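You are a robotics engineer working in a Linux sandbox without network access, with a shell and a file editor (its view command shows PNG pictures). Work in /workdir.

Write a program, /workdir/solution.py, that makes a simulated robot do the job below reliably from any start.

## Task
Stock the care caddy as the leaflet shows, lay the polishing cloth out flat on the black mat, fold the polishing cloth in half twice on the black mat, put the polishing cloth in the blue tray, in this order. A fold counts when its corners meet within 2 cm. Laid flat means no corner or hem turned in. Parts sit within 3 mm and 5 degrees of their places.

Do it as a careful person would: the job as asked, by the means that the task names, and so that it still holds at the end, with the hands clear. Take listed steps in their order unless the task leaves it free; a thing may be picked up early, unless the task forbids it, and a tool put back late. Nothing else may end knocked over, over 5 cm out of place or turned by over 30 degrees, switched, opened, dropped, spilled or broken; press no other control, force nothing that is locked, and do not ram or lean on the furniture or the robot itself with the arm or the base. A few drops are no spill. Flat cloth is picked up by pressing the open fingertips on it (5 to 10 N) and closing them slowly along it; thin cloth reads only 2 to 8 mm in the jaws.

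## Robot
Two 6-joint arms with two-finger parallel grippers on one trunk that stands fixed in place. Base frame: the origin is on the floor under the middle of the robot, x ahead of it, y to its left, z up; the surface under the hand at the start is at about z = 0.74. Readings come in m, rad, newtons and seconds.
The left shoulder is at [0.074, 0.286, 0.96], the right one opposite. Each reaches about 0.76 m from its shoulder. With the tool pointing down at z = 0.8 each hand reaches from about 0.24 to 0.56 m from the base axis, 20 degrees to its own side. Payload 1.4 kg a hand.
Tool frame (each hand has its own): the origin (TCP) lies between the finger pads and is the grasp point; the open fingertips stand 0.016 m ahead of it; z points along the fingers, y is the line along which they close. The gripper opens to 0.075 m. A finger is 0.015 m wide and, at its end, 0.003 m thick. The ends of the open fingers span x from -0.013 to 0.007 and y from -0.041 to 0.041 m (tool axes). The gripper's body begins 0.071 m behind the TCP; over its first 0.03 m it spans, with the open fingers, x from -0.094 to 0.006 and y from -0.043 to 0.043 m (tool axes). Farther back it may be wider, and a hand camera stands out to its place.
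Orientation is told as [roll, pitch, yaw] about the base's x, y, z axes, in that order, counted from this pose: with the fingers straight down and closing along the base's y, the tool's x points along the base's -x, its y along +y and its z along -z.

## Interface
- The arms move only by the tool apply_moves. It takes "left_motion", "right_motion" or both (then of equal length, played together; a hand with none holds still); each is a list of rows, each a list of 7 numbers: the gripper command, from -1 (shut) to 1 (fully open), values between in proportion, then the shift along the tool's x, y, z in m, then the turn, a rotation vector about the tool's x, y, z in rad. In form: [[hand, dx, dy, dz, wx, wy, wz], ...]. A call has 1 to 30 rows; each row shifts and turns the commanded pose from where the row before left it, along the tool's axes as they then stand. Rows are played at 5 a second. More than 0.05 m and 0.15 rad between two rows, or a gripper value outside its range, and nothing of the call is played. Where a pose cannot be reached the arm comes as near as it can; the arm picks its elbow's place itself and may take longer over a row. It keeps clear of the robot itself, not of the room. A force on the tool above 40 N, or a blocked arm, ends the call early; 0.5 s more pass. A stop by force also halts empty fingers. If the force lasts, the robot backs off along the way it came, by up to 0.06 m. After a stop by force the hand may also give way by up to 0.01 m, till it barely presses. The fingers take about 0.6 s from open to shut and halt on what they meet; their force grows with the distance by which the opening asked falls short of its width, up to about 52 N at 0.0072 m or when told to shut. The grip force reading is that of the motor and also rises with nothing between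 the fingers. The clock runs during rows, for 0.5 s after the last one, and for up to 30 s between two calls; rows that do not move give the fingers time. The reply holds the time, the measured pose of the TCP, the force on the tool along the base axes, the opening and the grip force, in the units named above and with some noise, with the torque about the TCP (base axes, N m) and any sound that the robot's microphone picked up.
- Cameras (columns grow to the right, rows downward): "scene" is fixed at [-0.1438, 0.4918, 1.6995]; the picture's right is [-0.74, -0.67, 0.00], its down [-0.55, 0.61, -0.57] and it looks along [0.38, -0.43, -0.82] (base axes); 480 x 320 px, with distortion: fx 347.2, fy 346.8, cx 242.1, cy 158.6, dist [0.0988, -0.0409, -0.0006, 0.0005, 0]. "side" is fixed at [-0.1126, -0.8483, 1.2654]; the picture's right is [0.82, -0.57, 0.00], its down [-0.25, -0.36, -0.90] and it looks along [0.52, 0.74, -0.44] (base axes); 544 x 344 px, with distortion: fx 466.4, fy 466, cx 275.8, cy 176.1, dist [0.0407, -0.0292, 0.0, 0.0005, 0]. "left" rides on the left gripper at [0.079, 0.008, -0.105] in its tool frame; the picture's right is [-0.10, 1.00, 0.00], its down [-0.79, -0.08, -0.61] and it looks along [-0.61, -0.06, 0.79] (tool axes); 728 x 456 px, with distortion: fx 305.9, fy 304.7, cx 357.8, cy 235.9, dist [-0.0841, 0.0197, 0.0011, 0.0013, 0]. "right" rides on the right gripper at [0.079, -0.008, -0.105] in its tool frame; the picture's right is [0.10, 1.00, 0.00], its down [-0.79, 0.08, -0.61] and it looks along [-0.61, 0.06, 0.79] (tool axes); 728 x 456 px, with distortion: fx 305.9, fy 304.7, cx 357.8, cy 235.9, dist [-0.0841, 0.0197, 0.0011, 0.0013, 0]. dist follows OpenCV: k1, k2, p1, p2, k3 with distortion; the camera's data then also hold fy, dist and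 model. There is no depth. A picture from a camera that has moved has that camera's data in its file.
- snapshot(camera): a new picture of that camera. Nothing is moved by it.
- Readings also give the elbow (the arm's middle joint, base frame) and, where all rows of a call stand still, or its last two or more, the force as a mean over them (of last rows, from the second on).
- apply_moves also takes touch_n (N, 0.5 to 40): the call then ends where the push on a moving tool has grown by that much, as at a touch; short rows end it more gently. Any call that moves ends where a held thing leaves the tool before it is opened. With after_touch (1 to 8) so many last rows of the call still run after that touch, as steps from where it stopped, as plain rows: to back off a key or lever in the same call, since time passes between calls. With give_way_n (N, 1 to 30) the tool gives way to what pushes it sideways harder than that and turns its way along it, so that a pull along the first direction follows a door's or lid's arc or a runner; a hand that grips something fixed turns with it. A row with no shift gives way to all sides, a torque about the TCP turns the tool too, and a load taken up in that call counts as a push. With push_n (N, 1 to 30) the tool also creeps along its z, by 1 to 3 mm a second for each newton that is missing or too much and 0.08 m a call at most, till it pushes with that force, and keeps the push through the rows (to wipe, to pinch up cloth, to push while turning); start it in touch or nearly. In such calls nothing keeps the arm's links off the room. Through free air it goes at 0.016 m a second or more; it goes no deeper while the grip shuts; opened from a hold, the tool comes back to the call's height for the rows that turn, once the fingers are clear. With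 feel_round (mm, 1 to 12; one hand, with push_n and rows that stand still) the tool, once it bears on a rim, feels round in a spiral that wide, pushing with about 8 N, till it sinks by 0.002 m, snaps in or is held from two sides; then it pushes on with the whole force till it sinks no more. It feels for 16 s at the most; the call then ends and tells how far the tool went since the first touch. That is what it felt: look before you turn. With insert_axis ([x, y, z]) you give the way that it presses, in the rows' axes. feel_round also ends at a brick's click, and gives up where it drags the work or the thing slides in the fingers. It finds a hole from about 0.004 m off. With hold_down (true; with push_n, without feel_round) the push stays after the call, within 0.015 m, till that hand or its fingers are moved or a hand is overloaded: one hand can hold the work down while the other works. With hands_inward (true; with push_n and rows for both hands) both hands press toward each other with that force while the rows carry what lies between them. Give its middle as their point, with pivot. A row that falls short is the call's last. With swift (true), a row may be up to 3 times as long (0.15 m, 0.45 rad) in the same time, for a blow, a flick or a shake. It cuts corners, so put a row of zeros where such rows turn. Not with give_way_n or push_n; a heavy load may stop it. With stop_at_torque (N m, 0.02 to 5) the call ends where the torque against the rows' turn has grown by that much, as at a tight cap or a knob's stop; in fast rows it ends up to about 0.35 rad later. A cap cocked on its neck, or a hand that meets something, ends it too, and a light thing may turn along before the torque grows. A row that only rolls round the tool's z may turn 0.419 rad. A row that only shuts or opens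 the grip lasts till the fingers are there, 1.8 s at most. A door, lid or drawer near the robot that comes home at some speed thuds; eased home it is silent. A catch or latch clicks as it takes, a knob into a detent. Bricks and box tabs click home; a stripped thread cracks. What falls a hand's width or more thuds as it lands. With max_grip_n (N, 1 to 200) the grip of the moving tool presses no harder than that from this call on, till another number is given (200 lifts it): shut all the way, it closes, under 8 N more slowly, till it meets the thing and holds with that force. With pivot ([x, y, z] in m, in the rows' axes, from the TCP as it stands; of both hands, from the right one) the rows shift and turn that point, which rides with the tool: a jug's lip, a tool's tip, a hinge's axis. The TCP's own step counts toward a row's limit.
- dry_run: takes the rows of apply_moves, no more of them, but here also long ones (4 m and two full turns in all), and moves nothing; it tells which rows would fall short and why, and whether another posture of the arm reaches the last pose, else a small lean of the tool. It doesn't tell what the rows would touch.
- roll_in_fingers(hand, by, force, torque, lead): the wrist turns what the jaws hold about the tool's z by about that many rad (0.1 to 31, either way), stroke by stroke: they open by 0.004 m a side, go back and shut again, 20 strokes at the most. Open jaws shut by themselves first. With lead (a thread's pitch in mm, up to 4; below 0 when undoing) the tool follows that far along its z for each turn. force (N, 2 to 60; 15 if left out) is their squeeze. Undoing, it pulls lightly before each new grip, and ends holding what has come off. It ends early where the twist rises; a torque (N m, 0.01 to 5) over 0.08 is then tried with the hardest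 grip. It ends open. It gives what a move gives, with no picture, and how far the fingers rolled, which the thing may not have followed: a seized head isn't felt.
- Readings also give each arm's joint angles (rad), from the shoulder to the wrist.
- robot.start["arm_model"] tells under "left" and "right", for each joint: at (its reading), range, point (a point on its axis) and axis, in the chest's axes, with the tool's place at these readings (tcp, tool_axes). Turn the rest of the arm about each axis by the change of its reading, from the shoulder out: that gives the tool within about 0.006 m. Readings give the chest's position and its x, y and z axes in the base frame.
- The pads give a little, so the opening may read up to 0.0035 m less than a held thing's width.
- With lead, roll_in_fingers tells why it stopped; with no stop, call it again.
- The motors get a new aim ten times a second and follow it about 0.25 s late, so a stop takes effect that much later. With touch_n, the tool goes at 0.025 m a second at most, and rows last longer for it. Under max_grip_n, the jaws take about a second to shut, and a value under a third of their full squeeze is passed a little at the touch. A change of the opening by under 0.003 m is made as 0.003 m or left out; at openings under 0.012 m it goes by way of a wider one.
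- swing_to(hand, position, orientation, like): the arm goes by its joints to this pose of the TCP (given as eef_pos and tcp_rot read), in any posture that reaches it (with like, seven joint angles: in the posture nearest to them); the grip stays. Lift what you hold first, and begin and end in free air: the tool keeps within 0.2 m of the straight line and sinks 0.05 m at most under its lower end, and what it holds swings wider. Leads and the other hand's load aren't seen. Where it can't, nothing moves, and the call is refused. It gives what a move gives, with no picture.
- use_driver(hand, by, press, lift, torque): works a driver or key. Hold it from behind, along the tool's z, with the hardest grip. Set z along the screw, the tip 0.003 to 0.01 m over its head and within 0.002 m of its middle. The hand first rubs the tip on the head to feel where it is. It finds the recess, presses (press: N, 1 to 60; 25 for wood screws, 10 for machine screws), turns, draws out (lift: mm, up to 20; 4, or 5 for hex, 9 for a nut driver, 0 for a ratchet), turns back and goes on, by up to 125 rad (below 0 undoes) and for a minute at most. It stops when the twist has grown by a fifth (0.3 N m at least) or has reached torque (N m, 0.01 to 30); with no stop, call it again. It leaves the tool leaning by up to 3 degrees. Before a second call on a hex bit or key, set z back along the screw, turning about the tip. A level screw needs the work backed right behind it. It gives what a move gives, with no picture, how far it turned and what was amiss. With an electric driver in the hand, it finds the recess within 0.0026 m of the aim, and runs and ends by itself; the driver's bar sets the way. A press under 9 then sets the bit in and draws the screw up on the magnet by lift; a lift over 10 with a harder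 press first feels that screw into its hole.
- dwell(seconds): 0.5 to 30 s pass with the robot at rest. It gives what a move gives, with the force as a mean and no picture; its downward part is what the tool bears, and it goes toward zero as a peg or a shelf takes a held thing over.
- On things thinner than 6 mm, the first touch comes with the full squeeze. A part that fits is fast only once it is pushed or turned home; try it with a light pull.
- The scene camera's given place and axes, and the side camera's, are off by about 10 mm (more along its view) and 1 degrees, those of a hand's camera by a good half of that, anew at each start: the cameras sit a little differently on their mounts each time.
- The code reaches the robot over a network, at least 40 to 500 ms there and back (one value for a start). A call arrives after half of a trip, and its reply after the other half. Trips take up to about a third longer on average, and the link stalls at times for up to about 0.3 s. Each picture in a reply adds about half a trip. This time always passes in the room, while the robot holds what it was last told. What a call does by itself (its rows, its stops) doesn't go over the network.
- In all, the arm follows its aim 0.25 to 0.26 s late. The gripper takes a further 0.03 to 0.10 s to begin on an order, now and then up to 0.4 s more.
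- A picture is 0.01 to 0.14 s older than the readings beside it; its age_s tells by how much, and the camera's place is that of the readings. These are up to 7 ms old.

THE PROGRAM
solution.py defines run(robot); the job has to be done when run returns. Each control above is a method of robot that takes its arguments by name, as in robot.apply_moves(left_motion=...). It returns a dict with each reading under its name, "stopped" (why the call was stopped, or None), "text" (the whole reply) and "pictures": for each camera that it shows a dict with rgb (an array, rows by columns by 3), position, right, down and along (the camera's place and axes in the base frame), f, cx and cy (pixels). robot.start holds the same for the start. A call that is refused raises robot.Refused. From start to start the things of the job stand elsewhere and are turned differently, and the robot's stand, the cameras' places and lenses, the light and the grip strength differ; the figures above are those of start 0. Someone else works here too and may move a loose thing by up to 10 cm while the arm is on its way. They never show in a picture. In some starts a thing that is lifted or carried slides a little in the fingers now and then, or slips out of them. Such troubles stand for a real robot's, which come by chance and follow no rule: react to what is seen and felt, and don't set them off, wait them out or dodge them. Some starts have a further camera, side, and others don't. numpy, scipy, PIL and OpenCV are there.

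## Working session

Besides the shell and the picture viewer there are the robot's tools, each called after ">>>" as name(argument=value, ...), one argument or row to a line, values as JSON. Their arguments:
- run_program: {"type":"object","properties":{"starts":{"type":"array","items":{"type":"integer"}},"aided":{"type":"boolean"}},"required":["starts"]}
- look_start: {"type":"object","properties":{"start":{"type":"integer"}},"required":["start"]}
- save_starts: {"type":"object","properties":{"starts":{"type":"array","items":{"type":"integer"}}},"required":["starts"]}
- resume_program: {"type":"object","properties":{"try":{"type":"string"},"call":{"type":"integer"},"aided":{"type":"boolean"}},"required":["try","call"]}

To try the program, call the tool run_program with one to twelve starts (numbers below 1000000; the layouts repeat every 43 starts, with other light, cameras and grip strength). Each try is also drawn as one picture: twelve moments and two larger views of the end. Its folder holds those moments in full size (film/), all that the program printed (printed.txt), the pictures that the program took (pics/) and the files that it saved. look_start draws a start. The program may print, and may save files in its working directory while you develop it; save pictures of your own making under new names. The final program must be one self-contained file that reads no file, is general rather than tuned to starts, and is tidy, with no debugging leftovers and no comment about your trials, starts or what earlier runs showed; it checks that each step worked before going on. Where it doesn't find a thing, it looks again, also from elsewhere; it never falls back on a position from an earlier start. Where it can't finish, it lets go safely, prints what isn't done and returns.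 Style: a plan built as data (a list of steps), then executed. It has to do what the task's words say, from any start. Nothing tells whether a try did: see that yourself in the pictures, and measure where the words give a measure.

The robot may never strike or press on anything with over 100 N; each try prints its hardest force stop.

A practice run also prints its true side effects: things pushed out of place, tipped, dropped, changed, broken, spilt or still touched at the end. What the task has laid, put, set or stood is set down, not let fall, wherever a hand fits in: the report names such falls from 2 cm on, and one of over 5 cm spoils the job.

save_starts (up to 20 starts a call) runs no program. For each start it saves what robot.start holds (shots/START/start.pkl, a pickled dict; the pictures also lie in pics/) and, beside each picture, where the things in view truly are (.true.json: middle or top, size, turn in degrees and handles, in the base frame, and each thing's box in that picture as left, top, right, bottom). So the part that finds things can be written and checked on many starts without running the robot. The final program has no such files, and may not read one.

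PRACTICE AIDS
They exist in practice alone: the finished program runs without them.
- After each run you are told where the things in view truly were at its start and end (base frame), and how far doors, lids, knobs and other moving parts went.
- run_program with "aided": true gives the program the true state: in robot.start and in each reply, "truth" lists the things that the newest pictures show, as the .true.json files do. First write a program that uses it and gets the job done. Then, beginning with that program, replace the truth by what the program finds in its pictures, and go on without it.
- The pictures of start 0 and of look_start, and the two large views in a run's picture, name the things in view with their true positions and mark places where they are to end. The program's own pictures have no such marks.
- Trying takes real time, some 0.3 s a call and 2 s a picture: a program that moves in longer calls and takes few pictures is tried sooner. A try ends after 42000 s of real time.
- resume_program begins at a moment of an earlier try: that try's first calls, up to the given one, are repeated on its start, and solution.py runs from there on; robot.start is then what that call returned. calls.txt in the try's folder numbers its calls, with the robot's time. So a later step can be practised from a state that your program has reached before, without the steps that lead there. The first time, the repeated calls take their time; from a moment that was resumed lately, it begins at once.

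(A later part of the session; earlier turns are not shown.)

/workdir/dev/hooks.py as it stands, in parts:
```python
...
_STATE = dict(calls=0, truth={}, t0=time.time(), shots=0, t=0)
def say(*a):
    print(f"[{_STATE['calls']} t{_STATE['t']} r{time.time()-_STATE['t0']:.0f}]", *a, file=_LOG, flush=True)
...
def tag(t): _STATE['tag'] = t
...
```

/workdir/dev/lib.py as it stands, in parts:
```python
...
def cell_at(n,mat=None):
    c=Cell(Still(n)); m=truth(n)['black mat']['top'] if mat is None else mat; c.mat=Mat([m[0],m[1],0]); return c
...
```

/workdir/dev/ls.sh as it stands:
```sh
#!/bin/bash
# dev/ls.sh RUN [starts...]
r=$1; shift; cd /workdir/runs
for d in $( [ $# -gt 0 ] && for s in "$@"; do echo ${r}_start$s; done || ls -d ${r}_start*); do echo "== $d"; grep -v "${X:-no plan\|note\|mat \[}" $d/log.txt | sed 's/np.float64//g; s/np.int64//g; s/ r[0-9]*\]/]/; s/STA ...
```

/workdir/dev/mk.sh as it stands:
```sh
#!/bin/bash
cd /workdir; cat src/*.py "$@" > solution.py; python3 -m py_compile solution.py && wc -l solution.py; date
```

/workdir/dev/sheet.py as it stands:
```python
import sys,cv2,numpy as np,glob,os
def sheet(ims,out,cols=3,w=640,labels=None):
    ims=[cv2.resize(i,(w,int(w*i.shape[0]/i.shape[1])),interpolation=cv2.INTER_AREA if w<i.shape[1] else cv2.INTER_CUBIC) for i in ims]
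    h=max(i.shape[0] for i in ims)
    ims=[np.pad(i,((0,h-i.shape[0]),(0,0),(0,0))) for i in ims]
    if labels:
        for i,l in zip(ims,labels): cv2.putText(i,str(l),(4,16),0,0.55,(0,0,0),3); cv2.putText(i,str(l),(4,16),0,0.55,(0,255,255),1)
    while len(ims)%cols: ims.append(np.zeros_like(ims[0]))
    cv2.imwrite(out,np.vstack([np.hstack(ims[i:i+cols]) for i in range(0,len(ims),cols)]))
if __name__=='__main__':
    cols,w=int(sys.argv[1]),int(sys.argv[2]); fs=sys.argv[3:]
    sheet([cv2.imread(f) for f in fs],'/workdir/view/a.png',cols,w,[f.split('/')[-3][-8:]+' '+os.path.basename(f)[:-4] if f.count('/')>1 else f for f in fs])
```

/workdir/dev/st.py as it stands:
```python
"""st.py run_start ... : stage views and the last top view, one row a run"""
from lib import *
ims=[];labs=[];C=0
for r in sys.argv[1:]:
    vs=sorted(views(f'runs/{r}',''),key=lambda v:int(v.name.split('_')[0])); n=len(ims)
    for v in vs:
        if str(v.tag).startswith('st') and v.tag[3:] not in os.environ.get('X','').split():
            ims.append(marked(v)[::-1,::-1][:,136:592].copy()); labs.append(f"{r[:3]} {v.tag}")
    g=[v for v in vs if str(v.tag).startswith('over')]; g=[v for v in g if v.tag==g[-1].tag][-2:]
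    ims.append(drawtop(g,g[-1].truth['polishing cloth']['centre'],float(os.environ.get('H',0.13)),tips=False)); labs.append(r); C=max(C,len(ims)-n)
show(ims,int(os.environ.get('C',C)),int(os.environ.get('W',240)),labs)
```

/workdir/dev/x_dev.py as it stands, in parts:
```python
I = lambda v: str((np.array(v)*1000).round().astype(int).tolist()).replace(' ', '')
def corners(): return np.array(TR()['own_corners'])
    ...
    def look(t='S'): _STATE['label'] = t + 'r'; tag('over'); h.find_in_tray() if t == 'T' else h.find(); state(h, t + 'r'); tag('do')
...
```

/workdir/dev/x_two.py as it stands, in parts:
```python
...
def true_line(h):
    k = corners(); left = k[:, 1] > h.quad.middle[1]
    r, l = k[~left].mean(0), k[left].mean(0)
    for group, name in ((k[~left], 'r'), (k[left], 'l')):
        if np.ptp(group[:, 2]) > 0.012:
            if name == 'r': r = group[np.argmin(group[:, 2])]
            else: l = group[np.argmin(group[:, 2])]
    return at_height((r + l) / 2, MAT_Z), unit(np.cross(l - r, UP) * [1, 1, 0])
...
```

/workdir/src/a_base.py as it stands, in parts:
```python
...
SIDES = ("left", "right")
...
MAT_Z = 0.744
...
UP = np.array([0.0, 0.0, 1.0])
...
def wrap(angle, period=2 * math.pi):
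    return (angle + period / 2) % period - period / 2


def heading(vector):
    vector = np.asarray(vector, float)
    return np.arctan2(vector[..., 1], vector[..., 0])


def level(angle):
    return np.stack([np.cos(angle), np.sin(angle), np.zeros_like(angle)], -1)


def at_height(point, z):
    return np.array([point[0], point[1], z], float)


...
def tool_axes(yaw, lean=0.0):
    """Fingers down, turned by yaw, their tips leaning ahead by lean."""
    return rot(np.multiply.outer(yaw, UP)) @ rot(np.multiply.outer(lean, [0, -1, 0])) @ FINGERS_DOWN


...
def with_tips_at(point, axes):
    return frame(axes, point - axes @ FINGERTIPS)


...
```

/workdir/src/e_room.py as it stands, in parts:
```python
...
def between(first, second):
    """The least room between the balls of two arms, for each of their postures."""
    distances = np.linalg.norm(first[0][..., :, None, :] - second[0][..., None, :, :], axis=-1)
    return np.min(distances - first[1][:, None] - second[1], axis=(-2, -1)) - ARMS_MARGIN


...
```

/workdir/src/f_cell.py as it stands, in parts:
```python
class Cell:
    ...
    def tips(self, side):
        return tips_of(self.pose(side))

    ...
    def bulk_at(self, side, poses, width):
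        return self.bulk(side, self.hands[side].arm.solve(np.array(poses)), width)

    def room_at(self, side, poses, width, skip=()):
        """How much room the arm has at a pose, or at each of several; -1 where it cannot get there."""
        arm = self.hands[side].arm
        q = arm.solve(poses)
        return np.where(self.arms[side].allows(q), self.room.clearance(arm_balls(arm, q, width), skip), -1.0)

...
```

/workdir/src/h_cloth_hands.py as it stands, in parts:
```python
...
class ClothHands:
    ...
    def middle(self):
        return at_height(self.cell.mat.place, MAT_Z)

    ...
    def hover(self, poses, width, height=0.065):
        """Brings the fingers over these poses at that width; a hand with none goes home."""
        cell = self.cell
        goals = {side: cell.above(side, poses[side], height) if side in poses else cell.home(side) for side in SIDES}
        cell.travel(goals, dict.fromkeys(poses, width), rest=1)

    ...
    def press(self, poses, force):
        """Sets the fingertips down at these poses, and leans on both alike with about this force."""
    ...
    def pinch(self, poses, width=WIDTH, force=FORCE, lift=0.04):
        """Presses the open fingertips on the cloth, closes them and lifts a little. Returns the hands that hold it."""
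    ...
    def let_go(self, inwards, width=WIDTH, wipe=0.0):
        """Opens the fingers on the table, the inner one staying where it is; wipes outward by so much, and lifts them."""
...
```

View /workdir/view/a.png

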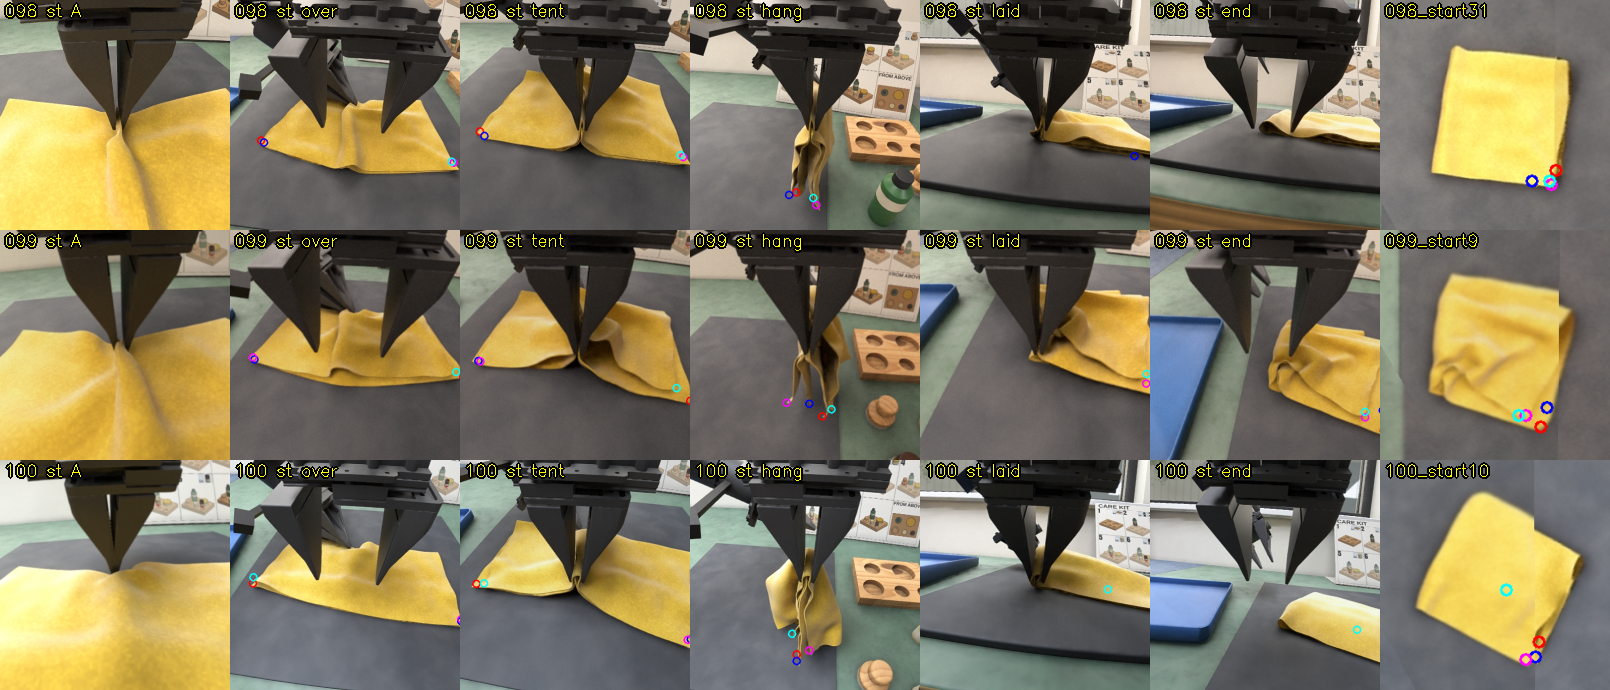

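```bash
cd /workdir; cat dev/lib.py | head -60; cat src/e_room.py; grep -n "def tool_axes" -A8 src/a_base.py; grep -n "def best_place" -A6 src/k_spreading.py; ls dev
```

```text
import sys,pickle,glob,json,os
_ns={}
for f in sorted(glob.glob('/workdir/src/*.py')): exec(compile(open(f).read(),f,'exec'),globals())
sys.path.insert(0,'/workdir/dev')
from sheet import sheet
np.set_printoptions(precision=4,suppress=True,linewidth=160)
def start(s): return pickle.load(open(f'/workdir/shots/{s}/start.pkl','rb'))
def truth(s):
    th={}
    for f in glob.glob(f'/workdir/shots/{s}/pics/*.true.json'):
        for t in json.load(open(f))['things']: th[t['name']]=t
    return th
STARTS=sorted(int(x) for x in os.listdir('/workdir/shots'))
def zoom(im,x0,y0,x1,y1,k=3,step=20,gain=1.0):
    c=cv2.resize(np.clip(im[y0:y1,x0:x1]*gain,0,255).astype(np.uint8),None,fx=k,fy=k,interpolation=cv2.INTER_CUBIC)
    for x in range(-(-x0//step)*step,x1,step):
        X=int((x-x0+.5)*k); cv2.line(c,(X,0),(X,8),(0,0,255)); cv2.putText(c,str(x),(X-12,20),0,0.38,(0,0,255))
        for y in range(-(-y0//step)*step,y1,step): cv2.circle(c,(X,int((y-y0+.5)*k)),1,(0,0,255),-1)
    for y in range(-(-y0//step)*step,y1,step):
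        Y=int((y-y0+.5)*k); cv2.putText(c,str(y),(0,Y+4),0,0.38,(0,0,255))
    return c
def load_view(f):
    d=pickle.load(open(f,'rb')); v=View.__new__(View); v.__dict__.update(d); v.images={}
    v.rgb=cv2.imdecode(d['png'],1); v.hidden=np.unpackbits(d['hid'])[:v.height*v.width].reshape(v.height,v.width)>0
    return v
def views(run,tag=None):
    vs=[load_view(f) for f in sorted(glob.glob(f'{run}/views/*.pkl'))]
    return [v for v in vs if tag is None or str(v.tag).startswith(tag)]
def marked(v):
    im=v.rgb[...,::-1].copy(); c=v.truth.get('polishing cloth')
    if c:
        for i,p in enumerate(v.project(np.array(c['own_corners']))):
            if np.isfinite(p).all() and abs(p).max()<3000: cv2.circle(im,tuple(np.round(p).astype(int)),7,[(0,0,255),(255,0,0),(255,0,255),(255,255,0)][i],2)
    return im
def ortho(vs,centre,half=0.27,z=MAT_Z+0.003,step=0.001):
    g=level_grid([*centre[:2],0],(half,half),step,z); acc=np.zeros(g.shape,np.float32); best=np.full(g.shape[:2],-9.0)
    for v in vs:
        px=v.project(g); ok=sample((~v.hidden).astype(np.float32),px)>.99
        d=g-v.pose[:3,3]; sc=np.where(ok,-np.linalg.norm(d[...,:2],axis=2),-9); up=sc>best
        acc[up]=sample(v.rgb,px)[up]; best=np.maximum(best,sc)
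    return acc[...,::-1].astype(np.uint8).copy(),g
def drawtop(vs,centre,half=0.27,z=MAT_Z+0.003,tips=True):
    im,g=ortho(vs,centre,half,z); P=lambda p:(int(round((p[1]-g[0,0,1])/.001)),int(round((p[0]-g[0,0,0])/.001)))
    f=Footprint(vs,centre,half,z)
    if tips:
        for t in f.tips(): cv2.line(im,P(t.point),P(t.point-0.015*t.inward),(0,0,255),2)
    for i,p in enumerate(vs[0].truth['polishing cloth']['own_corners']): cv2.circle(im,P(p),6,[(0,0,255),(255,0,0),(255,0,255),(255,255,0)][i],2)
    return im[::-1,::-1].copy()
def show(ims,cols=3,w=640,labels=None): sheet(ims,'/workdir/view/a.png',cols,w,labels)
class Still:
    Refused=RuntimeError
    def __init__(s,n): s.start=start(n)
def cell_at(n,mat=None):
    c=Cell(Still(n)); m=truth(n)['black mat']['top'] if mat is None else mat; c.mat=Mat([m[0],m[1],0]); return c
def virtual(c,side,pose,width,otherpose=None):
    v=View(c.rig.robot.start['pictures'][side]); v.pose=pose@c.arms[side].mount(); v.hidden=gripper_mask(v,c.arms[side].finger_mount,width)
    if otherpose is not None: v.hide_balls(*c.balls(SIDES[1-SIDES.index(side)],otherpose,width))
    return v


# Balls (x, y, z, radius; tool axes) that cover a finger from its inner face outward, and the rest of the hand.
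FINGER_BALLS = np.array([[x, y, z, radius] for xs, y, z, radius in [
    ((0.004, -0.002), 0.0, 0.013, 0.003), ((0.003, -0.005, -0.012), 0.001, 0.0, 0.004),
    ((0.002, -0.010, -0.022), 0.003, -0.013, 0.005), ((-0.001, -0.017, -0.033), 0.008, -0.03, 0.008),
    ((-0.004, -0.026, -0.046), 0.012, -0.052, 0.012)] for x in xs])
HAND_BALLS = np.array([[x, y, -0.083, 0.021] for x in (-0.012, -0.044, -0.076) for y in (-0.03, 0.0, 0.03)] + [
    [-0.044, 0.0, -0.11, 0.042], [-0.044, 0.0, -0.166, 0.045], [-0.044, 0.0, -0.216, 0.05],
    [0.03, 0.0, -0.135, 0.022], [0.085, 0.0, -0.115, 0.026]])
FINGER_BALL_COUNT = 2 * len(FINGER_BALLS)
ARMS_MARGIN = 0.025
TRUNK_X, TRUNK_Z = 0.163, 0.86


def arm_balls(arm, q, width):
    """Middles and radii of balls that cover a hand and its forearm, at one set of joint angles or several."""
    fingers = [FINGER_BALLS * [1, sign, 1, 1] + [0, sign * width / 2, 0, 0] for sign in (-1, 1)]
    balls = np.vstack(fingers + [HAND_BALLS])
    tool, points, _ = arm.chain(q)
    elbow, wrist = points[..., 2:3, :], points[..., 3:4, :]
    forearm = elbow + np.linspace(0, 1, 5)[:, None] * (wrist - elbow)
    return np.concatenate([apply(tool, balls[:, :3]), forearm], -2), np.r_[balls[:, 3], 0.06, 0.042, 0.042, 0.042, 0.04]


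def between(first, second):
    """The least room between the balls of two arms, for each of their postures."""
    distances = np.linalg.norm(first[0][..., :, None, :] - second[0][..., None, :, :], axis=-1)
    return np.min(distances - first[1][:, None] - second[1], axis=(-2, -1)) - ARMS_MARGIN


def beyond(offsets):
    """Distance from a solid, given how far a point lies outside each of its faces."""
    return np.linalg.norm(np.maximum(offsets, 0), axis=-1) + np.minimum(offsets.max(axis=-1), 0)


class Block:
    def __init__(self, pose, half):
        self.pose, self.half = pose, np.array(half, float)

    def distance(self, points):
        return beyond(np.abs(apply(inverse(self.pose), points)) - self.half)

    def corners(self):
        return apply(self.pose, self.half * [[x, y, z] for x in (-1, 1) for y in (-1, 1) for z in (-1, 1)])


class Rim(Block):
    """The four walls of a tray."""

    def distance(self, points):
        inner = np.abs(apply(inverse(self.pose), points))[..., :2] - self.half[:2] + 0.008
        return np.maximum(super().distance(points), -inner.max(axis=-1))


class Post:
    """A cylinder that stands on this pose."""

    def __init__(self, pose, radius, height):
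        self.pose, self.radius, self.height = pose, radius, height

    def distance(self, points):
        x, y, z = np.moveaxis(apply(inverse(self.pose), points), -1, 0)
        return beyond(np.stack([np.hypot(x, y) - self.radius, np.abs(z - self.height / 2) - self.height / 2], -1))

    def corners(self):
        return apply(self.pose, np.vstack([z * UP + self.radius * circle(10) for z in (0.0, self.height)]))


class Room:
    """What the arms must keep clear of; slack is how far they may come into the margin round the robot's own body."""

    BODY = {"robot": Block(standing([TRUNK_X - 0.2, 0.0, TRUNK_Z - 0.2]), (0.208, 0.43, 0.208)),
            "left shoulder": Post(standing([0.06, 0.3, 0.72]), 0.06, 0.3), "right shoulder": Post(standing([0.06, -0.3, 0.72]), 0.06, 0.3)}

    def __init__(self):
        self.things, self.slack = dict(self.BODY), 0.0

    def distance(self, points, skip=()):
        return np.min([thing.distance(points) + self.slack * (name in self.BODY)
                       for name, thing in self.things.items() if name not in skip], axis=0)

    def clearance(self, balls, skip=()):
        middles, radii = balls
        height = middles[..., 2] - MAT_Z
        height[..., :FINGER_BALL_COUNT] += 0.025
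        return np.min(np.minimum(height, self.distance(middles, skip)) - radii, axis=-1)
96:def tool_axes(yaw, lean=0.0):
97-    """Fingers down, turned by yaw, their tips leaning ahead by lean."""
98-    return rot(np.multiply.outer(yaw, UP)) @ rot(np.multiply.outer(lean, [0, -1, 0])) @ FINGERS_DOWN
99-
100-
101-def tips_of(pose):
102-    return apply(pose, FINGERTIPS)
103-
104-
14:    def best_place(self):
15-        """Where on the mat the middle of the open cloth is easiest to reach."""
16-        return np.clip([0.42, 0.0, MAT_Z], self.middle - [0.028, 0.02, 0], self.middle + [0.028, 0.02, 0])
17-
18-    def doubtful(self, quad):
19-        """The corners that may be turned in."""
20-        return [i for i in np.argsort(-quad.blunt) if quad.missing[i] > 0.018 or i not in self.passed and max(quad.blunt[i], 0.6 * quad.missing[i]) > 0.0055]
balls.npy
cal.pkl
cs.sh
fake.py
hooks.py
lg.sh
lib.py
ls.sh
mk.sh
ov.py
probe_data.pkl
reach.py
resume.txt
seq.py
sheet.py
st.py
summ.py
summ2.py
sv.py
t.py
t_blunt.py
t_cal.py
t_cal2.py
t_data.py
t_drift.py
t_dry.py
t_fix.py
t_free.py
t_holes.py
t_mount.py
t_over.py
t_part.py
t_plan.py
t_probe.py
t_probe2.py
t_probe3.py
t_probe4.py
t_seat.py
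t_shape.py
t_sur.py
t_tips.py
t_tumble.py
t_turn.py
t_two.py
t_two2.py
t_two3.py
t_two4.py
t_two5.py
t_v.py
tips.pkl
vv.py
x_c.py
x_calib.py
x_cloth1.py
x_cloth2.py
x_cloth3.py
x_cloth4.py
x_cloth5.py
x_common.py
x_dev.py
x_dry.py
x_e.py
x_f.py
x_fold1.py
x_fold2.py
x_fold3.py
x_fric.py
x_g.py
x_iron.py
x_lib.py
x_probe.py
x_run.py
x_smoke.py
x_stock.py
x_t.py
x_two.py
xs.py
```

```bash
cd /workdir; cat dev/t_two.py; echo ----; cat dev/t_two2.py | head -30; cat > dev/t_sim.py <<'EOF'
from lib import *
c=cell_at(0)
def best(psi,centre,D=0.118,W=0.05):
    ax=level(psi); out=[]
    for far,near in (('left','right'),('right','left')):
        P={}
        for s,p in ((far,centre+D/2*ax),(near,centre-D/2*ax)):
            g=np.radians(list(itertools.product([a+f for a in (-15,0,15) for f in (0,180)],range(-50,56,5))))
            poses=np.array([with_tips_at(p,tool_axes(psi+a,l)) for a,l in g]); ok=c.room_at(s,poses,W)>0.002
            if not ok.any(): break
            P[s]=(g[ok],c.bulk_at(s,poses[ok],W))
        else:
            (ga,ba),(gb,bb)=P[far],P[near]
            for i in range(len(ga)):
                r=between((ba[0][:,i:i+1],ba[1]),bb).min(axis=0)
                for j in np.flatnonzero(r>0.006): out.append((round(max(abs(ga[i,1]),abs(gb[j,1]))+0.3*abs(ga[i,1])+0.3*abs(gb[j,1])+abs(wrap(ga[i,0],np.pi))+abs(wrap(gb[j,0],np.pi)),2),far[0],np.degrees([*ga[i],*gb[j]]).round().astype(int).tolist()))
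    return min(out) if out else None
for centre in ((0.36,-0.09),(0.36,0.1),(0.42,0),(0.47,0.05)):
    for psi in (-60,-45,-30,0,30,45,60,90):
        print(centre,psi,best(math.radians(psi),at_height(centre,MAT_Z)),flush=True)
EOF
time ./py dev/t_sim.py
```

```text
from lib import *
c=cell_at(0); print(list(c.room.things))
def best(x,y,z,phi,D=0.107):
    out={}
    for s,h in c.hands.items():
        p=np.array([x,y,MAT_Z+z])+h.sign*D/2*level(phi); yaw=phi+(math.pi if s=='left' else 0)
        leans=np.radians([10,15,20,25,30,35,40]); P=with_tips_at(p,tool_axes(np.full(len(leans),yaw),leans))
        ok=c.room_at(s,P,0.035)>0.002; out[s]=[(l,arm_balls(h.arm,h.arm.solve(q),0.035)) for l,q,o in zip(leans,P,ok) if o]
    r=[(between(a,b),la,lb) for la,a in out['left'] for lb,b in out['right']]
    r=[(max(la,lb)+0.1*(la+lb),la,lb) for d,la,lb in r if d>0.008]
    return min(r)[1:] if r else None
for phi in (90,65,45,30):
    print('phi',phi,' y=',[-.12,-.06,0,.06,.12])
    for x in (0.24,0.28,0.32,0.36,0.40,0.44,0.48,0.52):
        print(x,' | '.join(' '.join('  -  ' if (b:=best(x,y,z,math.radians(phi))) is None else f"{math.degrees(b[0]):.0f}/{math.degrees(b[1]):.0f}" for y in (-.12,-.06,0,.06,.12)) for z in (0,0.14)))
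----
from lib import *
c=cell_at(0); L,R=c.hands['left'],c.hands['right']
def best(x,y,z,phi,D=0.107):
    """left hand far (A), right hand near (B)"""
    pb=np.array([x,y,MAT_Z+z])-D/2*level(phi); pa=pb+D*level(phi)
    leans=np.radians([20,25,30,35,40]); P=with_tips_at(pb,tool_axes(np.full(len(leans),phi),leans))
    ok=c.room_at('right',P,0.03)>0.002
    if not ok.any(): return None
    B=arm_balls(R.arm,R.arm.solve(P[ok]),0.03); res=[]
    for yaw in np.radians(np.arange(-150,100,15))+phi%math.radians(15):
        for least in (0,0.2,0.4):
            q=c.leaning('left',pa,tool_axes(yaw,least),width=0.004)
            if q is None: continue
            d=between(arm_balls(L.arm,L.arm.solve(q),0.004),B)
            if d.max()>0.006: res.append((abs(wrap(yaw-phi,math.pi)),math.degrees(yaw),math.degrees(leans[ok][np.argmax(d>0.006)])))
    return min(res)[1:] if res else None
for phi in (0,25,45):
    print('phi',phi,' y=',[-.12,-.06,0,.06,.12,.18],'A yaw/B lean at z=0 | z=.14')
    for x in (0.32,0.36,0.40,0.44,0.48):
        print(x,' | '.join(' '.join('   -   ' if (b:=best(x,y,z,math.radians(phi))) is None else f"{b[0]:4.0f}/{b[1]:.0f}" for y in (-.12,-.06,0,.06,.12,.18)) for z in (0,0.14)),flush=True)
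(0.36, -0.09) -60 (np.float64(0.81), 'r', [0, -30, 0, 25])
(0.36, -0.09) -45 (np.float64(0.81), 'r', [0, -30, 0, 25])
(0.36, -0.09) -30 (np.float64(1.05), 'r', [-15, -30, 0, 20])
(0.36, -0.09) 0 None
(0.36, -0.09) 30 (np.float64(1.05), 'l', [15, -30, 0, 20])
(0.36, -0.09) 45 (np.float64(0.79), 'l', [0, -30, 0, 20])
(0.36, -0.09) 60 (np.float64(0.79), 'l', [0, -30, 0, 20])
(0.36, -0.09) 90 (np.float64(0.81), 'l', [180, 25, 180, -30])
(0.36, 0.1) -60 (np.float64(0.79), 'r', [0, -30, 0, 20])
(0.36, 0.1) -45 (np.float64(0.79), 'r', [0, -30, 0, 20])
(0.36, 0.1) -30 (np.float64(1.27), 'r', [165, 40, 0, 20])
(0.36, 0.1) 0 None
(0.36, 0.1) 30 (np.float64(1.05), 'l', [15, -30, 0, 20])
(0.36, 0.1) 45 (np.float64(0.81), 'l', [0, -30, 0, 25])
(0.36, 0.1) 60 (np.float64(0.81), 'l', [0, -30, 0, 25])
(0.36, 0.1) 90 (np.float64(0.81), 'l', [0, -30, 0, 25])
(0.42, 0) -60 (np.float64(0.79), 'r', [0, -30, 0, 20])
(0.42, 0) -45 (np.float64(0.84), 'r', [180, 30, 0, 30])
(0.42, 0) -30 (np.float64(1.1), 'r', [165, 30, 0, 30])
(0.42, 0) 0 None
(0.42, 0) 30 (np.float64(1.1), 'l', [195, 30, 0, 30])
(0.42, 0) 45 (np.float64(0.84), 'l', [180, 30, 0, 30])
(0.42, 0) 60 (np.float64(0.79), 'l', [0, -30, 0, 20])
(0.42, 0) 90 (np.float64(0.79), 'l', [0, -30, 0, 20])
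(0.47, 0.05) -60 (np.float64(1.05), 'r', [-15, -30, 0, 20])
(0.47, 0.05) -45 None
(0.47, 0.05) -30 None
(0.47, 0.05) 0 None
(0.47, 0.05) 30 (np.float64(1.27), 'l', [195, 20, 0, 40])
(0.47, 0.05) 45 (np.float64(1.01), 'l', [180, 20, 0, 40])
(0.47, 0.05) 60 (np.float64(0.81), 'l', [0, -30, 0, 25])
(0.47, 0.05) 90 (np.float64(0.79), 'l', [180, 20, 180, -30])
real	0m26.552s
user	0m25.064s
sys	0m0.601s
```

```bash
cd /workdir; cat >> dev/x_two.py <<'EOF'
def e2(h, tests):
    cell, quad = h.cell, h.quad
    _STATE['order'] = np.lexsort((-corners()[:, 2], corners()[:, 1] > quad.middle[1]))
    for y, F, W, s, lean in tests:
        edge, ahead = true_line(h); left = np.cross(UP, ahead); yaw = heading(ahead)
        p = edge + y/1000*left + s/1000*ahead; pose = with_tips_at(p, tool_axes(yaw, math.radians(lean)))
        sides = [side for side in (SIDES if p[1] > 0 else SIDES[::-1]) if cell.room_at(side, pose, W/1000) > 0.002]
        if not sides: say('   no', y, lean); continue
        side = sides[0]; h.hover({side: pose}, W/1000); k0 = corners()[_STATE['order']]
        h.press({side: pose}, F); f = h.hands[side].force[2]; off = cell.tips(side) - p
        press, h.press = h.press, lambda *a: None
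        h.pinch({side: pose}, W/1000, F, 0.025); del h.press
        tag(f'st {y} F{F} W{W} s{s} l{lean}'); h.cell.look(side); k = corners()[_STATE['order']]
        say('   E2', y, F, W, s, side, f'lean {lean} force {f:.1f} off {I(off)} w {h.hands[side].width*1000:.1f} moved R', I((k - k0)[:2] @ left), 'L', I((k - k0)[2:] @ left))
        h.let_go({side: np.zeros(3)}, 0.07)
EOF
cat >> dev/resume.txt <<'EOF'
101 055_start31 168 look('F');e2(h,[(0,10,55,14,25),(-85,10,55,14,25),(85,15,55,14,25)]);look('F')
102 055_start10 102 look('F');e2(h,[(0,10,55,16,-25),(-85,10,55,16,-25),(85,10,55,16,25)]);look('F')
103 055_start9 158 look('F');e2(h,[(0,10,55,18,25),(-85,10,55,18,-25),(85,10,55,18,0)]);look('F')
EOF
dev/mk.sh dev/hooks.py dev/x_dev.py dev/x_two.py
```

```text
3173 solution.py
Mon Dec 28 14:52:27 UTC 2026
```

>>> resume_program(
  try="055_start31",
  call=168,
  aided=true,
)

```text
start 31: the program ran to its end; ended at 355 s after 47 calls; force stops 0; side effects: none; picture: runs/101_start31/film.png
truly, at the start (base frame, m): floor oil bottle middle [0.402, -0.193, 0.79], turned 108.0 degrees; beeswax jar middle [0.538, -0.387, 0.76], turned -135.0 degrees; felt buffer middle [0.457, -0.274, 0.764], turned -87.0 degrees; light stain pot middle [0.346, -0.372, 0.763], turned 152.0 degrees; dark stain pot middle [0.325, -0.162, 0.763], turned -75.0 degrees; polishing cloth middle [0.611, 0.411, 0.758], its own corners [[0.573, 0.403, 0.741], [0.624, 0.319, 0.741], [0.551, 0.38, 0.741], [0.675, 0.527, 0.744]], 23% lying open; black mat top [0.503, 0.08, 0.744], turned -90.0 degrees; tray top [0.447, 0.4, 0.744], turned -96.0 degrees; yellow lead middle [0.381, -0.56, 0.743]; yellow plug middle [0.48, -0.53, 0.747], turned -90.0 degrees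; yellow plug middle [0.48, -0.59, 0.747], turned -90.0 degrees; blue tray middle [0.447, 0.4, 0.75], turned -96.0 degrees; red plug middle [0.48, -0.674, 0.747], turned -90.0 degrees; gypsum cube middle [0.573, -0.598, 0.775], turned -90.0 degrees; care caddy middle [0.573, -0.245, 0.753], turned -90.0 degrees; cement cube middle [0.573, -0.676, 0.775], turned -90.0 degrees
truly, at the end (base frame, m): floor oil bottle middle [0.402, -0.193, 0.79], turned 108.0 degrees; beeswax jar middle [0.538, -0.387, 0.76], turned -135.0 degrees; felt buffer middle [0.457, -0.274, 0.764], turned -87.0 degrees; light stain pot middle [0.346, -0.372, 0.763], turned 152.0 degrees; dark stain pot middle [0.383, -0.153, 0.763], turned -82.0 degrees; polishing cloth middle [0.415, 0.06, 0.749], its own corners [[0.348, 0.183, 0.745], [0.341, 0.165, 0.757], [0.335, -0.053, 0.748], [0.338, -0.049, 0.747]], 46% lying open; black mat top [0.503, 0.08, 0.744], turned -90.0 degrees; tray top [0.447, 0.4, 0.744], turned -96.0 degrees; blue tray middle [0.447, 0.4, 0.75], turned -96.0 degrees; care caddy middle [0.573, -0.245, 0.753], turned -90.0 degrees; leaflet middle [0.792, -0.157, 0.873], turned -99.0 degrees
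```

>>> resume_program(
  try="055_start10",
  call=102,
  aided=true,
)

```text
start 10: the program ran to its end; ended at 214 s after 39 calls; force stops 0; side effects: none; picture: runs/102_start10/film.png
truly, at the start (base frame, m): floor oil bottle middle [0.415, -0.574, 0.79], turned 154.0 degrees; beeswax jar middle [0.33, -0.544, 0.76], turned 46.0 degrees; felt buffer middle [0.315, -0.364, 0.764], turned -82.0 degrees; light stain pot middle [0.391, -0.47, 0.763], turned 41.0 degrees; dark stain pot middle [0.294, -0.432, 0.763], turned -51.0 degrees; polishing cloth middle [0.607, 0.242, 0.761], its own corners [[0.564, 0.253, 0.741], [0.574, 0.16, 0.741], [0.548, 0.187, 0.785], [0.707, 0.316, 0.741]], 24% lying open; black mat top [0.453, -0.12, 0.744], turned -90.0 degrees; tray top [0.402, 0.21, 0.744], turned -79.0 degrees; blue tray middle [0.402, 0.21, 0.75], turned -79.0 degrees; yellow lead middle [0.331, -0.76, 0.743]; yellow plug middle [0.43, -0.73, 0.747], turned -90.0 degrees; care caddy middle [0.523, -0.445, 0.753], turned -90.0 degrees; yellow plug middle [0.43, -0.79, 0.747], turned -90.0 degrees
truly, at the end (base frame, m): floor oil bottle middle [0.415, -0.574, 0.79], turned 154.0 degrees; beeswax jar middle [0.33, -0.544, 0.76], turned 46.0 degrees; felt buffer middle [0.315, -0.364, 0.764], turned -82.0 degrees; light stain pot middle [0.391, -0.47, 0.763], turned 41.0 degrees; dark stain pot middle [0.294, -0.432, 0.763], turned -51.0 degrees; polishing cloth middle [0.385, -0.1, 0.749], its own corners [[0.317, 0.026, 0.745], [0.321, -0.226, 0.748], [0.314, -0.212, 0.757], [0.313, 0.009, 0.751]], 45% lying open; black mat top [0.453, -0.12, 0.744], turned -90.0 degrees; tray top [0.402, 0.21, 0.744], turned -79.0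 degrees; blue tray middle [0.402, 0.21, 0.75], turned -79.0 degrees; care caddy middle [0.523, -0.445, 0.753], turned -90.0 degrees
```

>>> resume_program(
  try="055_start9",
  call=158,
  aided=true,
)

```text
start 9: the program ran to its end; ended at 302 s after 28 calls; force stops 0; side effects: none; picture: runs/103_start9/film.png
truly, at the start (base frame, m): floor oil bottle middle [0.324, -0.547, 0.79], turned -156.0 degrees; beeswax jar middle [0.315, -0.471, 0.76], turned 107.0 degrees; felt buffer middle [0.333, -0.379, 0.764], turned -130.0 degrees; light stain pot middle [0.252, -0.58, 0.763], turned 94.0 degrees; dark stain pot middle [0.256, -0.387, 0.763], turned 142.0 degrees; polishing cloth middle [0.548, 0.21, 0.762], its own corners [[0.517, 0.223, 0.741], [0.555, 0.114, 0.741], [0.501, 0.158, 0.741], [0.605, 0.262, 0.741]], 19% lying open; black mat top [0.403, -0.12, 0.744], turned -90.0 degrees; tray top [0.329, 0.221, 0.744], turned -88.0 degrees; care caddy middle [0.473, -0.445, 0.753], turned -90.0 degrees; blue tray middle [0.329, 0.221, 0.75], turned -88.0 degrees
truly, at the end (base frame, m): floor oil bottle middle [0.324, -0.547, 0.79], turned -156.0 degrees; beeswax jar middle [0.315, -0.471, 0.76], turned 107.0 degrees; felt buffer middle [0.333, -0.379, 0.764], turned -130.0 degrees; light stain pot middle [0.252, -0.58, 0.763], turned 94.0 degrees; dark stain pot middle [0.256, -0.387, 0.763], turned 142.0 degrees; polishing cloth middle [0.363, -0.095, 0.747], its own corners [[0.293, -0.229, 0.745], [0.294, 0.039, 0.745], [0.295, 0.04, 0.749], [0.293, -0.224, 0.758]], 48% lying open; black mat top [0.403, -0.12, 0.744], turned -90.0 degrees; tray top [0.329, 0.221, 0.744], turned -88.0 degrees; blue tray middle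 [0.329, 0.221, 0.75], turned -88.0 degrees; care caddy middle [0.473, -0.445, 0.753], turned -90.0 degrees
```

```bash
cd /workdir; for r in 101 102 103; do dev/ls.sh $r; done; W=260 ./py dev/st.py 101_start31 102_start10 103_start9
```

```text
== 101_start31
[171] Fr open 0.5 area 0.0421 sides [144,292,144,289] fill 0.983 dent 1 yaw -3 box [146,293] mat 1 MEET {10:7,32:5}
[182]    E2 0 10 55 14 left lean 25 force 8.0 off [5,-3,7] w 3.4 moved R [25,22] L [-19,-33]
[195]    E2 -85 10 55 14 right lean 25 force 11.2 off [12,7,6] w 3.6 moved R [33,21] L [3,3]
[208]    E2 85 15 55 14 left lean 25 force 13.0 off [26,-12,5] w 2.9 moved R [-14,-14] L [-26,-5]
[215] Fr open 0.46 area 0.0382 sides [148,295,145,244] fill 0.843 dent 12 yaw -3 box [157,288] mat 1 MEET {10:22,32:5}
[215] END
== 102_start10
[105] Fr open 0.5 area 0.0425 sides [146,290,146,291] fill 0.972 dent 4 yaw -2 box [150,293] mat 1 MEET {21:1,30:17}
[114]    E2 0 10 55 16 right lean -25 force 9.1 off [0,1,6] w 9.7 moved R [34,34] L [-27,-26]
[125]    E2 -85 10 55 16 right lean -25 force 9.5 off [-1,-1,6] w 2.7 moved R [29,-9] L [6,7]
[136]    E2 85 10 55 16 right lean 25 force 10.3 off [12,10,6] w 3.4 moved R [1,5] L [-29,-22]
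[141] Fr open 0.45 area 0.0373 sides [148,269,145,246] fill 0.901 dent 7 yaw -0 box [154,268] mat 1 MEET {21:18,30:18}
[141] END
== 103_start9
[161] Fr open 0.5 area 0.0434 sides [146,293,149,289] fill 0.985 dent 1 yaw -0 box [150,294] mat 1 MEET {21:7,30:16}
[161]    no 0 25
[170]    E2 -85 10 55 18 right lean -25 force 8.6 off [1,0,8] w 8.9 moved R [26,44] L [-18,-18]
[181]    E2 85 10 55 18 right lean 0 force 7.4 off [-1,2,7] w 8.9 moved R [-6,-20] L [-18,-25]
[186] Fr open 0.48 area 0.0413 sides [145,296,146,271] fill 0.954 dent 3 yaw -0 box [148,291] mat 1 MEET {21:4,30:13}
[186] END
```

View /workdir/view/a.png

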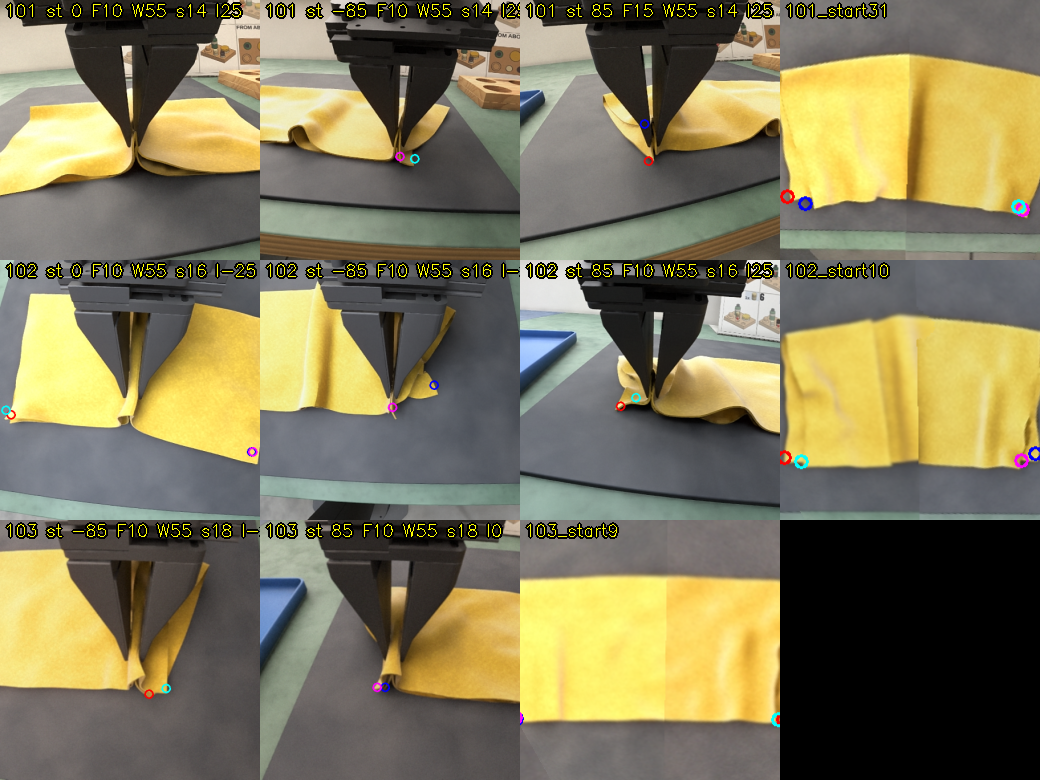

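```bash
cd /workdir; for r in 098_start31 099_start9; do echo $r; sed -n '3,24p' runs/$r/calls.log | cut -c1-190 | sed 's/tips //g; s/ tilt / t/g'; done
```

```text
098_start31
173 284.6 go l [500,56,13] aim [-3,-2,50] F [-1.0,-0.4,0.9] w 49.9 t1 | r [271,-346,233] aim [-2,1,2] F [0.5,0.8,0.7] w 74.9 t11 |
174 285.5 trim l [499,55,11] aim [-2,5,-5] F [0.1,-0.8,0.3] w 49.9 t0 | r [271,-346,233] aim [-2,1,2] F [0.4,0.6,0.0] w 74.9 t11 |
175 286.4 trim l [498,57,8] aim [0,-4,4] F [0.5,-1.2,0.1] w 49.9 t3 | r [271,-347,233] aim [-2,1,2] F [1.5,0.8,0.4] w 74.9 t11 |
176 287.7 go l [498,57,6] aim [1,0,5] F [1.0,-0.5,8.1] w 49.9 t-3 | r [271,-347,233] aim [-2,1,2] F [0.7,0.2,0.3] w 74.9 t11 |
177 288.8 go l [497,56,6] aim [-2,4,-13] F [-1.0,0.9,3.6] w 49.9 t-2 | r [271,-347,233] aim [-2,1,2] F [0.8,0.8,0.9] w 74.9 t11 |
178 289.9 go l [497,56,5] aim [0,0,-7] F [0.8,0.0,9.9] w 49.9 t-2 | r [271,-347,233] aim [-2,1,2] F [1.4,0.6,1.0] w 74.9 t11 |
179 292.8 pinch l [500,54,5] aim [-5,3,-22] F [0.5,-0.2,9.4] w 3.6 t-7 | r [271,-347,233] aim [-1,1,2] F [0.7,0.1,0.4] w 74.9 t11 |
180 293.7 go l [494,58,9] aim [1,-1,-26] F [1.1,-0.2,-1.0] w 3.6 t-1 | r [271,-347,233] aim [-1,1,2] F [1.4,-0.3,1.0] w 74.9 t11 |
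182 296.5 go l [500,58,16] aim [-4,-18,9] F [0.1,0.2,0.2] w 3.6 t-815 | r [270,-347,233] aim [-1,1,2] F [0.1,-0.4,-0.3] w 74.9 t11 |
183 300.8 go l [500,59,15] aim [-1,-1,-3] F [-2.2,-0.1,2.1] w 3.6 t-817 | r [387,67,74] aim [-108,-422,154] F [-1.3,-1.1,0.7] w 55.0 t18 |
185 302.8 go l [500,59,15] aim [-1,-1,-3] F [-1.7,0.0,1.7] w 3.6 t-817 | r [395,68,13] aim [-11,-3,55] F [0.2,-0.3,0.0] w 55.0 t12 |
186 303.7 trim l [500,59,15] aim [-1,-1,-3] F [-2.3,0.3,1.4] w 3.6 t-817 | r [390,68,8] aim [4,-4,-3] F [1.0,1.0,2.2] w 55.0 t14 |
187 304.7 trim l [500,59,15] aim [-1,-1,-3] F [-2.8,0.1,1.0] w 3.6 t-817 | r [390,68,9] aim [0,1,2] F [2.0,1.5,1.0] w 55.0 t14 |
188 306.0 go l [500,59,15] aim [-1,-1,-3] F [-1.7,0.2,1.6] w 3.6 t-817 | r [390,68,7] aim [-1,0,4] F [0.9,0.8,6.6] w 55.0 t15 |
189 307.1 go l [500,59,15] aim [-2,-1,-3] F [-1.7,0.2,1.3] w 3.6 t-817 | r [390,68,6] aim [-4,-3,-14] F [-1.1,-2.4,3.2] w 55.0 t3 |
190 308.2 go l [500,59,15] aim [-2,-1,-3] F [-1.7,0.0,1.5] w 3.6 t-817 | r [389,68,5] aim [-1,-1,-15] F [-1.0,-2.1,10.9] w 55.0 t7 |
191 311.2 pinch l [500,59,15] aim [-2,-1,-3] F [-1.9,-0.1,1.2] w 3.6 t-817 | r [392,70,8] aim [-6,-5,-35] F [-0.5,-1.5,10.8] w 5.8 t18 |
192 312.5 pinch l [500,59,15] aim [-2,-1,-3] F [-0.5,0.2,0.9] w 3.6 t-817 | r [393,70,8] aim [0,0,0] F [0.5,0.2,1.1] w 3.6 t19 |
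193 313.4 go l [500,59,15] aim [-1,-1,-3] F [-0.6,-0.1,1.2] w 3.6 t-817 | r [393,68,16] aim [-1,2,-8] F [-0.7,-1.0,0.8] w 3.6 t8 |
194 315.2 go l [498,59,41] aim [0,0,-29] F [-3.7,-0.3,-0.2] w 3.6 t-816 | r [393,67,28] aim [-4,-1,-16] F [-0.8,-1.1,-0.3] w 3.6 t-1 |
196 318.4 go l [494,-87,165] aim [2,140,-130] F [-2.6,0.6,0.4] w 3.6 t-813 | r [392,-85,161] aim [3,154,-117] F [1.9,0.9,0.5] w 3.6 t1 |
198 323.3 go l [496,173,18] aim [4,-256,156] F [-4.4,0.3,1.5] w 3.4 t-641 | r [395,174,18] aim [6,-265,147] F [0.7,-0.4,0.8] w 3.6 t12 |
099_start9
163 267.8 go l [429,-96,10] aim [-8,-3,53] F [-0.4,-1.2,0.1] w 50.0 t4 | r [270,-538,238] aim [1,-2,-2] F [-0.1,0.9,-1.3] w 75.1 t-1 |
164 269.2 go l [430,-97,7] aim [-2,5,-6] F [0.7,-1.0,5.3] w 50.0 t-3 | r [270,-538,238] aim [1,-2,-2] F [-0.5,0.7,-0.4] w 75.1 t-1 |
165 270.4 go l [432,-101,7] aim [-4,9,-15] F [-2.1,2.9,1.5] w 50.0 t-8 | r [270,-538,238] aim [1,-2,-2] F [-0.3,0.6,0.1] w 75.1 t-1 |
166 271.7 go l [433,-102,7] aim [-3,3,-15] F [-2.2,2.9,6.1] w 50.2 t-9 | r [270,-538,238] aim [1,-1,-2] F [-0.2,0.8,-0.1] w 75.1 t-1 |
167 279.6 pinch l [438,-105,6] aim [-7,6,-26] F [-0.9,1.0,6.3] w 5.4 t-17 | r [270,-539,238] aim [1,-1,-2] F [-0.4,0.6,-0.2] w 75.1 t-1 |
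168 280.8 go l [428,-96,9] aim [2,-2,-29] F [1.9,-1.3,0.7] w 5.1 t4 | r [270,-539,238] aim [1,-1,-2] F [-0.4,1.1,-0.4] w 75.1 t-1 |
170 284.1 go l [431,-97,17] aim [-13,-15,1] F [-1.5,0.6,0.3] w 5.1 t-814 | r [270,-539,238] aim [1,-1,-2] F [-0.6,0.7,-0.3] w 75.1 t-1 |
171 288.3 go l [432,-96,17] aim [0,1,-5] F [-1.7,-0.1,-0.2] w 5.1 t-815 | r [309,-96,68] aim [-36,-449,167] F [-0.3,0.2,1.0] w 55.1 t3 |
173 290.6 go l [432,-97,17] aim [0,1,-5] F [-1.2,-0.8,0.0] w 5.1 t-815 | r [315,-103,8] aim [-5,6,56] F [0.5,-0.8,0.4] w 55.1 t4 |
174 291.7 trim l [432,-97,17] aim [0,1,-5] F [-2.2,1.1,0.2] w 5.1 t-815 | r [316,-101,9] aim [-5,-6,-6] F [-0.9,-0.4,0.6] w 55.1 t0 |
175 293.1 go l [432,-97,17] aim [0,1,-5] F [-1.4,0.4,0.6] w 5.1 t-815 | r [316,-100,6] aim [-1,1,2] F [0.5,-0.9,8.4] w 54.8 t2 |
176 294.3 go l [432,-97,17] aim [0,1,-5] F [-1.6,-0.1,0.8] w 5.1 t-816 | r [316,-100,5] aim [-6,-3,-10] F [0.0,-1.6,8.9] w 54.8 t2 |
177 295.5 go l [432,-97,17] aim [0,1,-5] F [-1.2,1.0,0.6] w 5.1 t-816 | r [316,-100,5] aim [-5,-4,-13] F [-0.7,-2.8,9.1] w 54.8 t2 |
178 303.6 pinch l [432,-96,18] aim [0,1,-5] F [-1.2,0.4,0.4] w 5.1 t-816 | r [319,-96,5] aim [-6,-7,-15] F [-0.7,-0.8,9.9] w 7.0 t19 |
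179 305.1 go l [432,-97,18] aim [0,1,-5] F [-2.2,0.3,1.1] w 3.0 t-818 | r [315,-100,13] aim [-3,-3,-23] F [0.4,-0.2,-1.0] w 2.4 t9 |
180 306.9 go l [425,-94,33] aim [7,-1,-20] F [2.4,-0.3,-0.5] w 3.0 t-813 | r [316,-100,35] aim [3,0,-15] F [-1.1,-0.8,-1.1] w 2.4 t9 |
182 310.5 go l [429,-262,174] aim [-2,165,-135] F [-0.2,-0.3,0.4] w 3.0 t-868 | r [314,-258,165] aim [3,159,-124] F [1.3,0.2,-0.3] w 2.4 t-4 |
184 315.2 go l [429,-1,14] aim [-1,-261,155] F [0.4,-0.3,0.4] w 3.0 t-816 | r [320,0,14] aim [-10,-260,150] F [-1.0,-1.1,0.5] w 2.4 t5 |
186 317.4 release l [425,-4,16] aim [-2,7,-10] F [-0.8,-0.3,-1.0] w 20.0 t-813 | r [320,1,14] aim [-2,3,-6] F [-0.8,-1.3,0.5] w 2.4 t7 |
187 318.8 go l [427,23,25] aim [-1,-30,-1] F [2.1,-0.5,-1.5] w 20.0 t-815 | r [320,1,14] aim [-2,3,-6] F [-1.3,-1.0,0.4] w 2.4 t7 |
188 320.0 go l [428,54,75] aim [-2,-27,-44] F [-0.2,-0.2,-0.5] w 20.0 t-817 | r [320,1,14] aim [-2,3,-6] F [-0.9,-1.0,0.9] w 2.4 t7 |
189 321.9 let_go l [428,54,75] aim [4,1,10] F [1.1,0.1,0.1] w 20.0 t-817 | r [319,17,12] aim [-1,-14,-4] F [0.0,-1.7,0.1] w 35.1 t2 |
```

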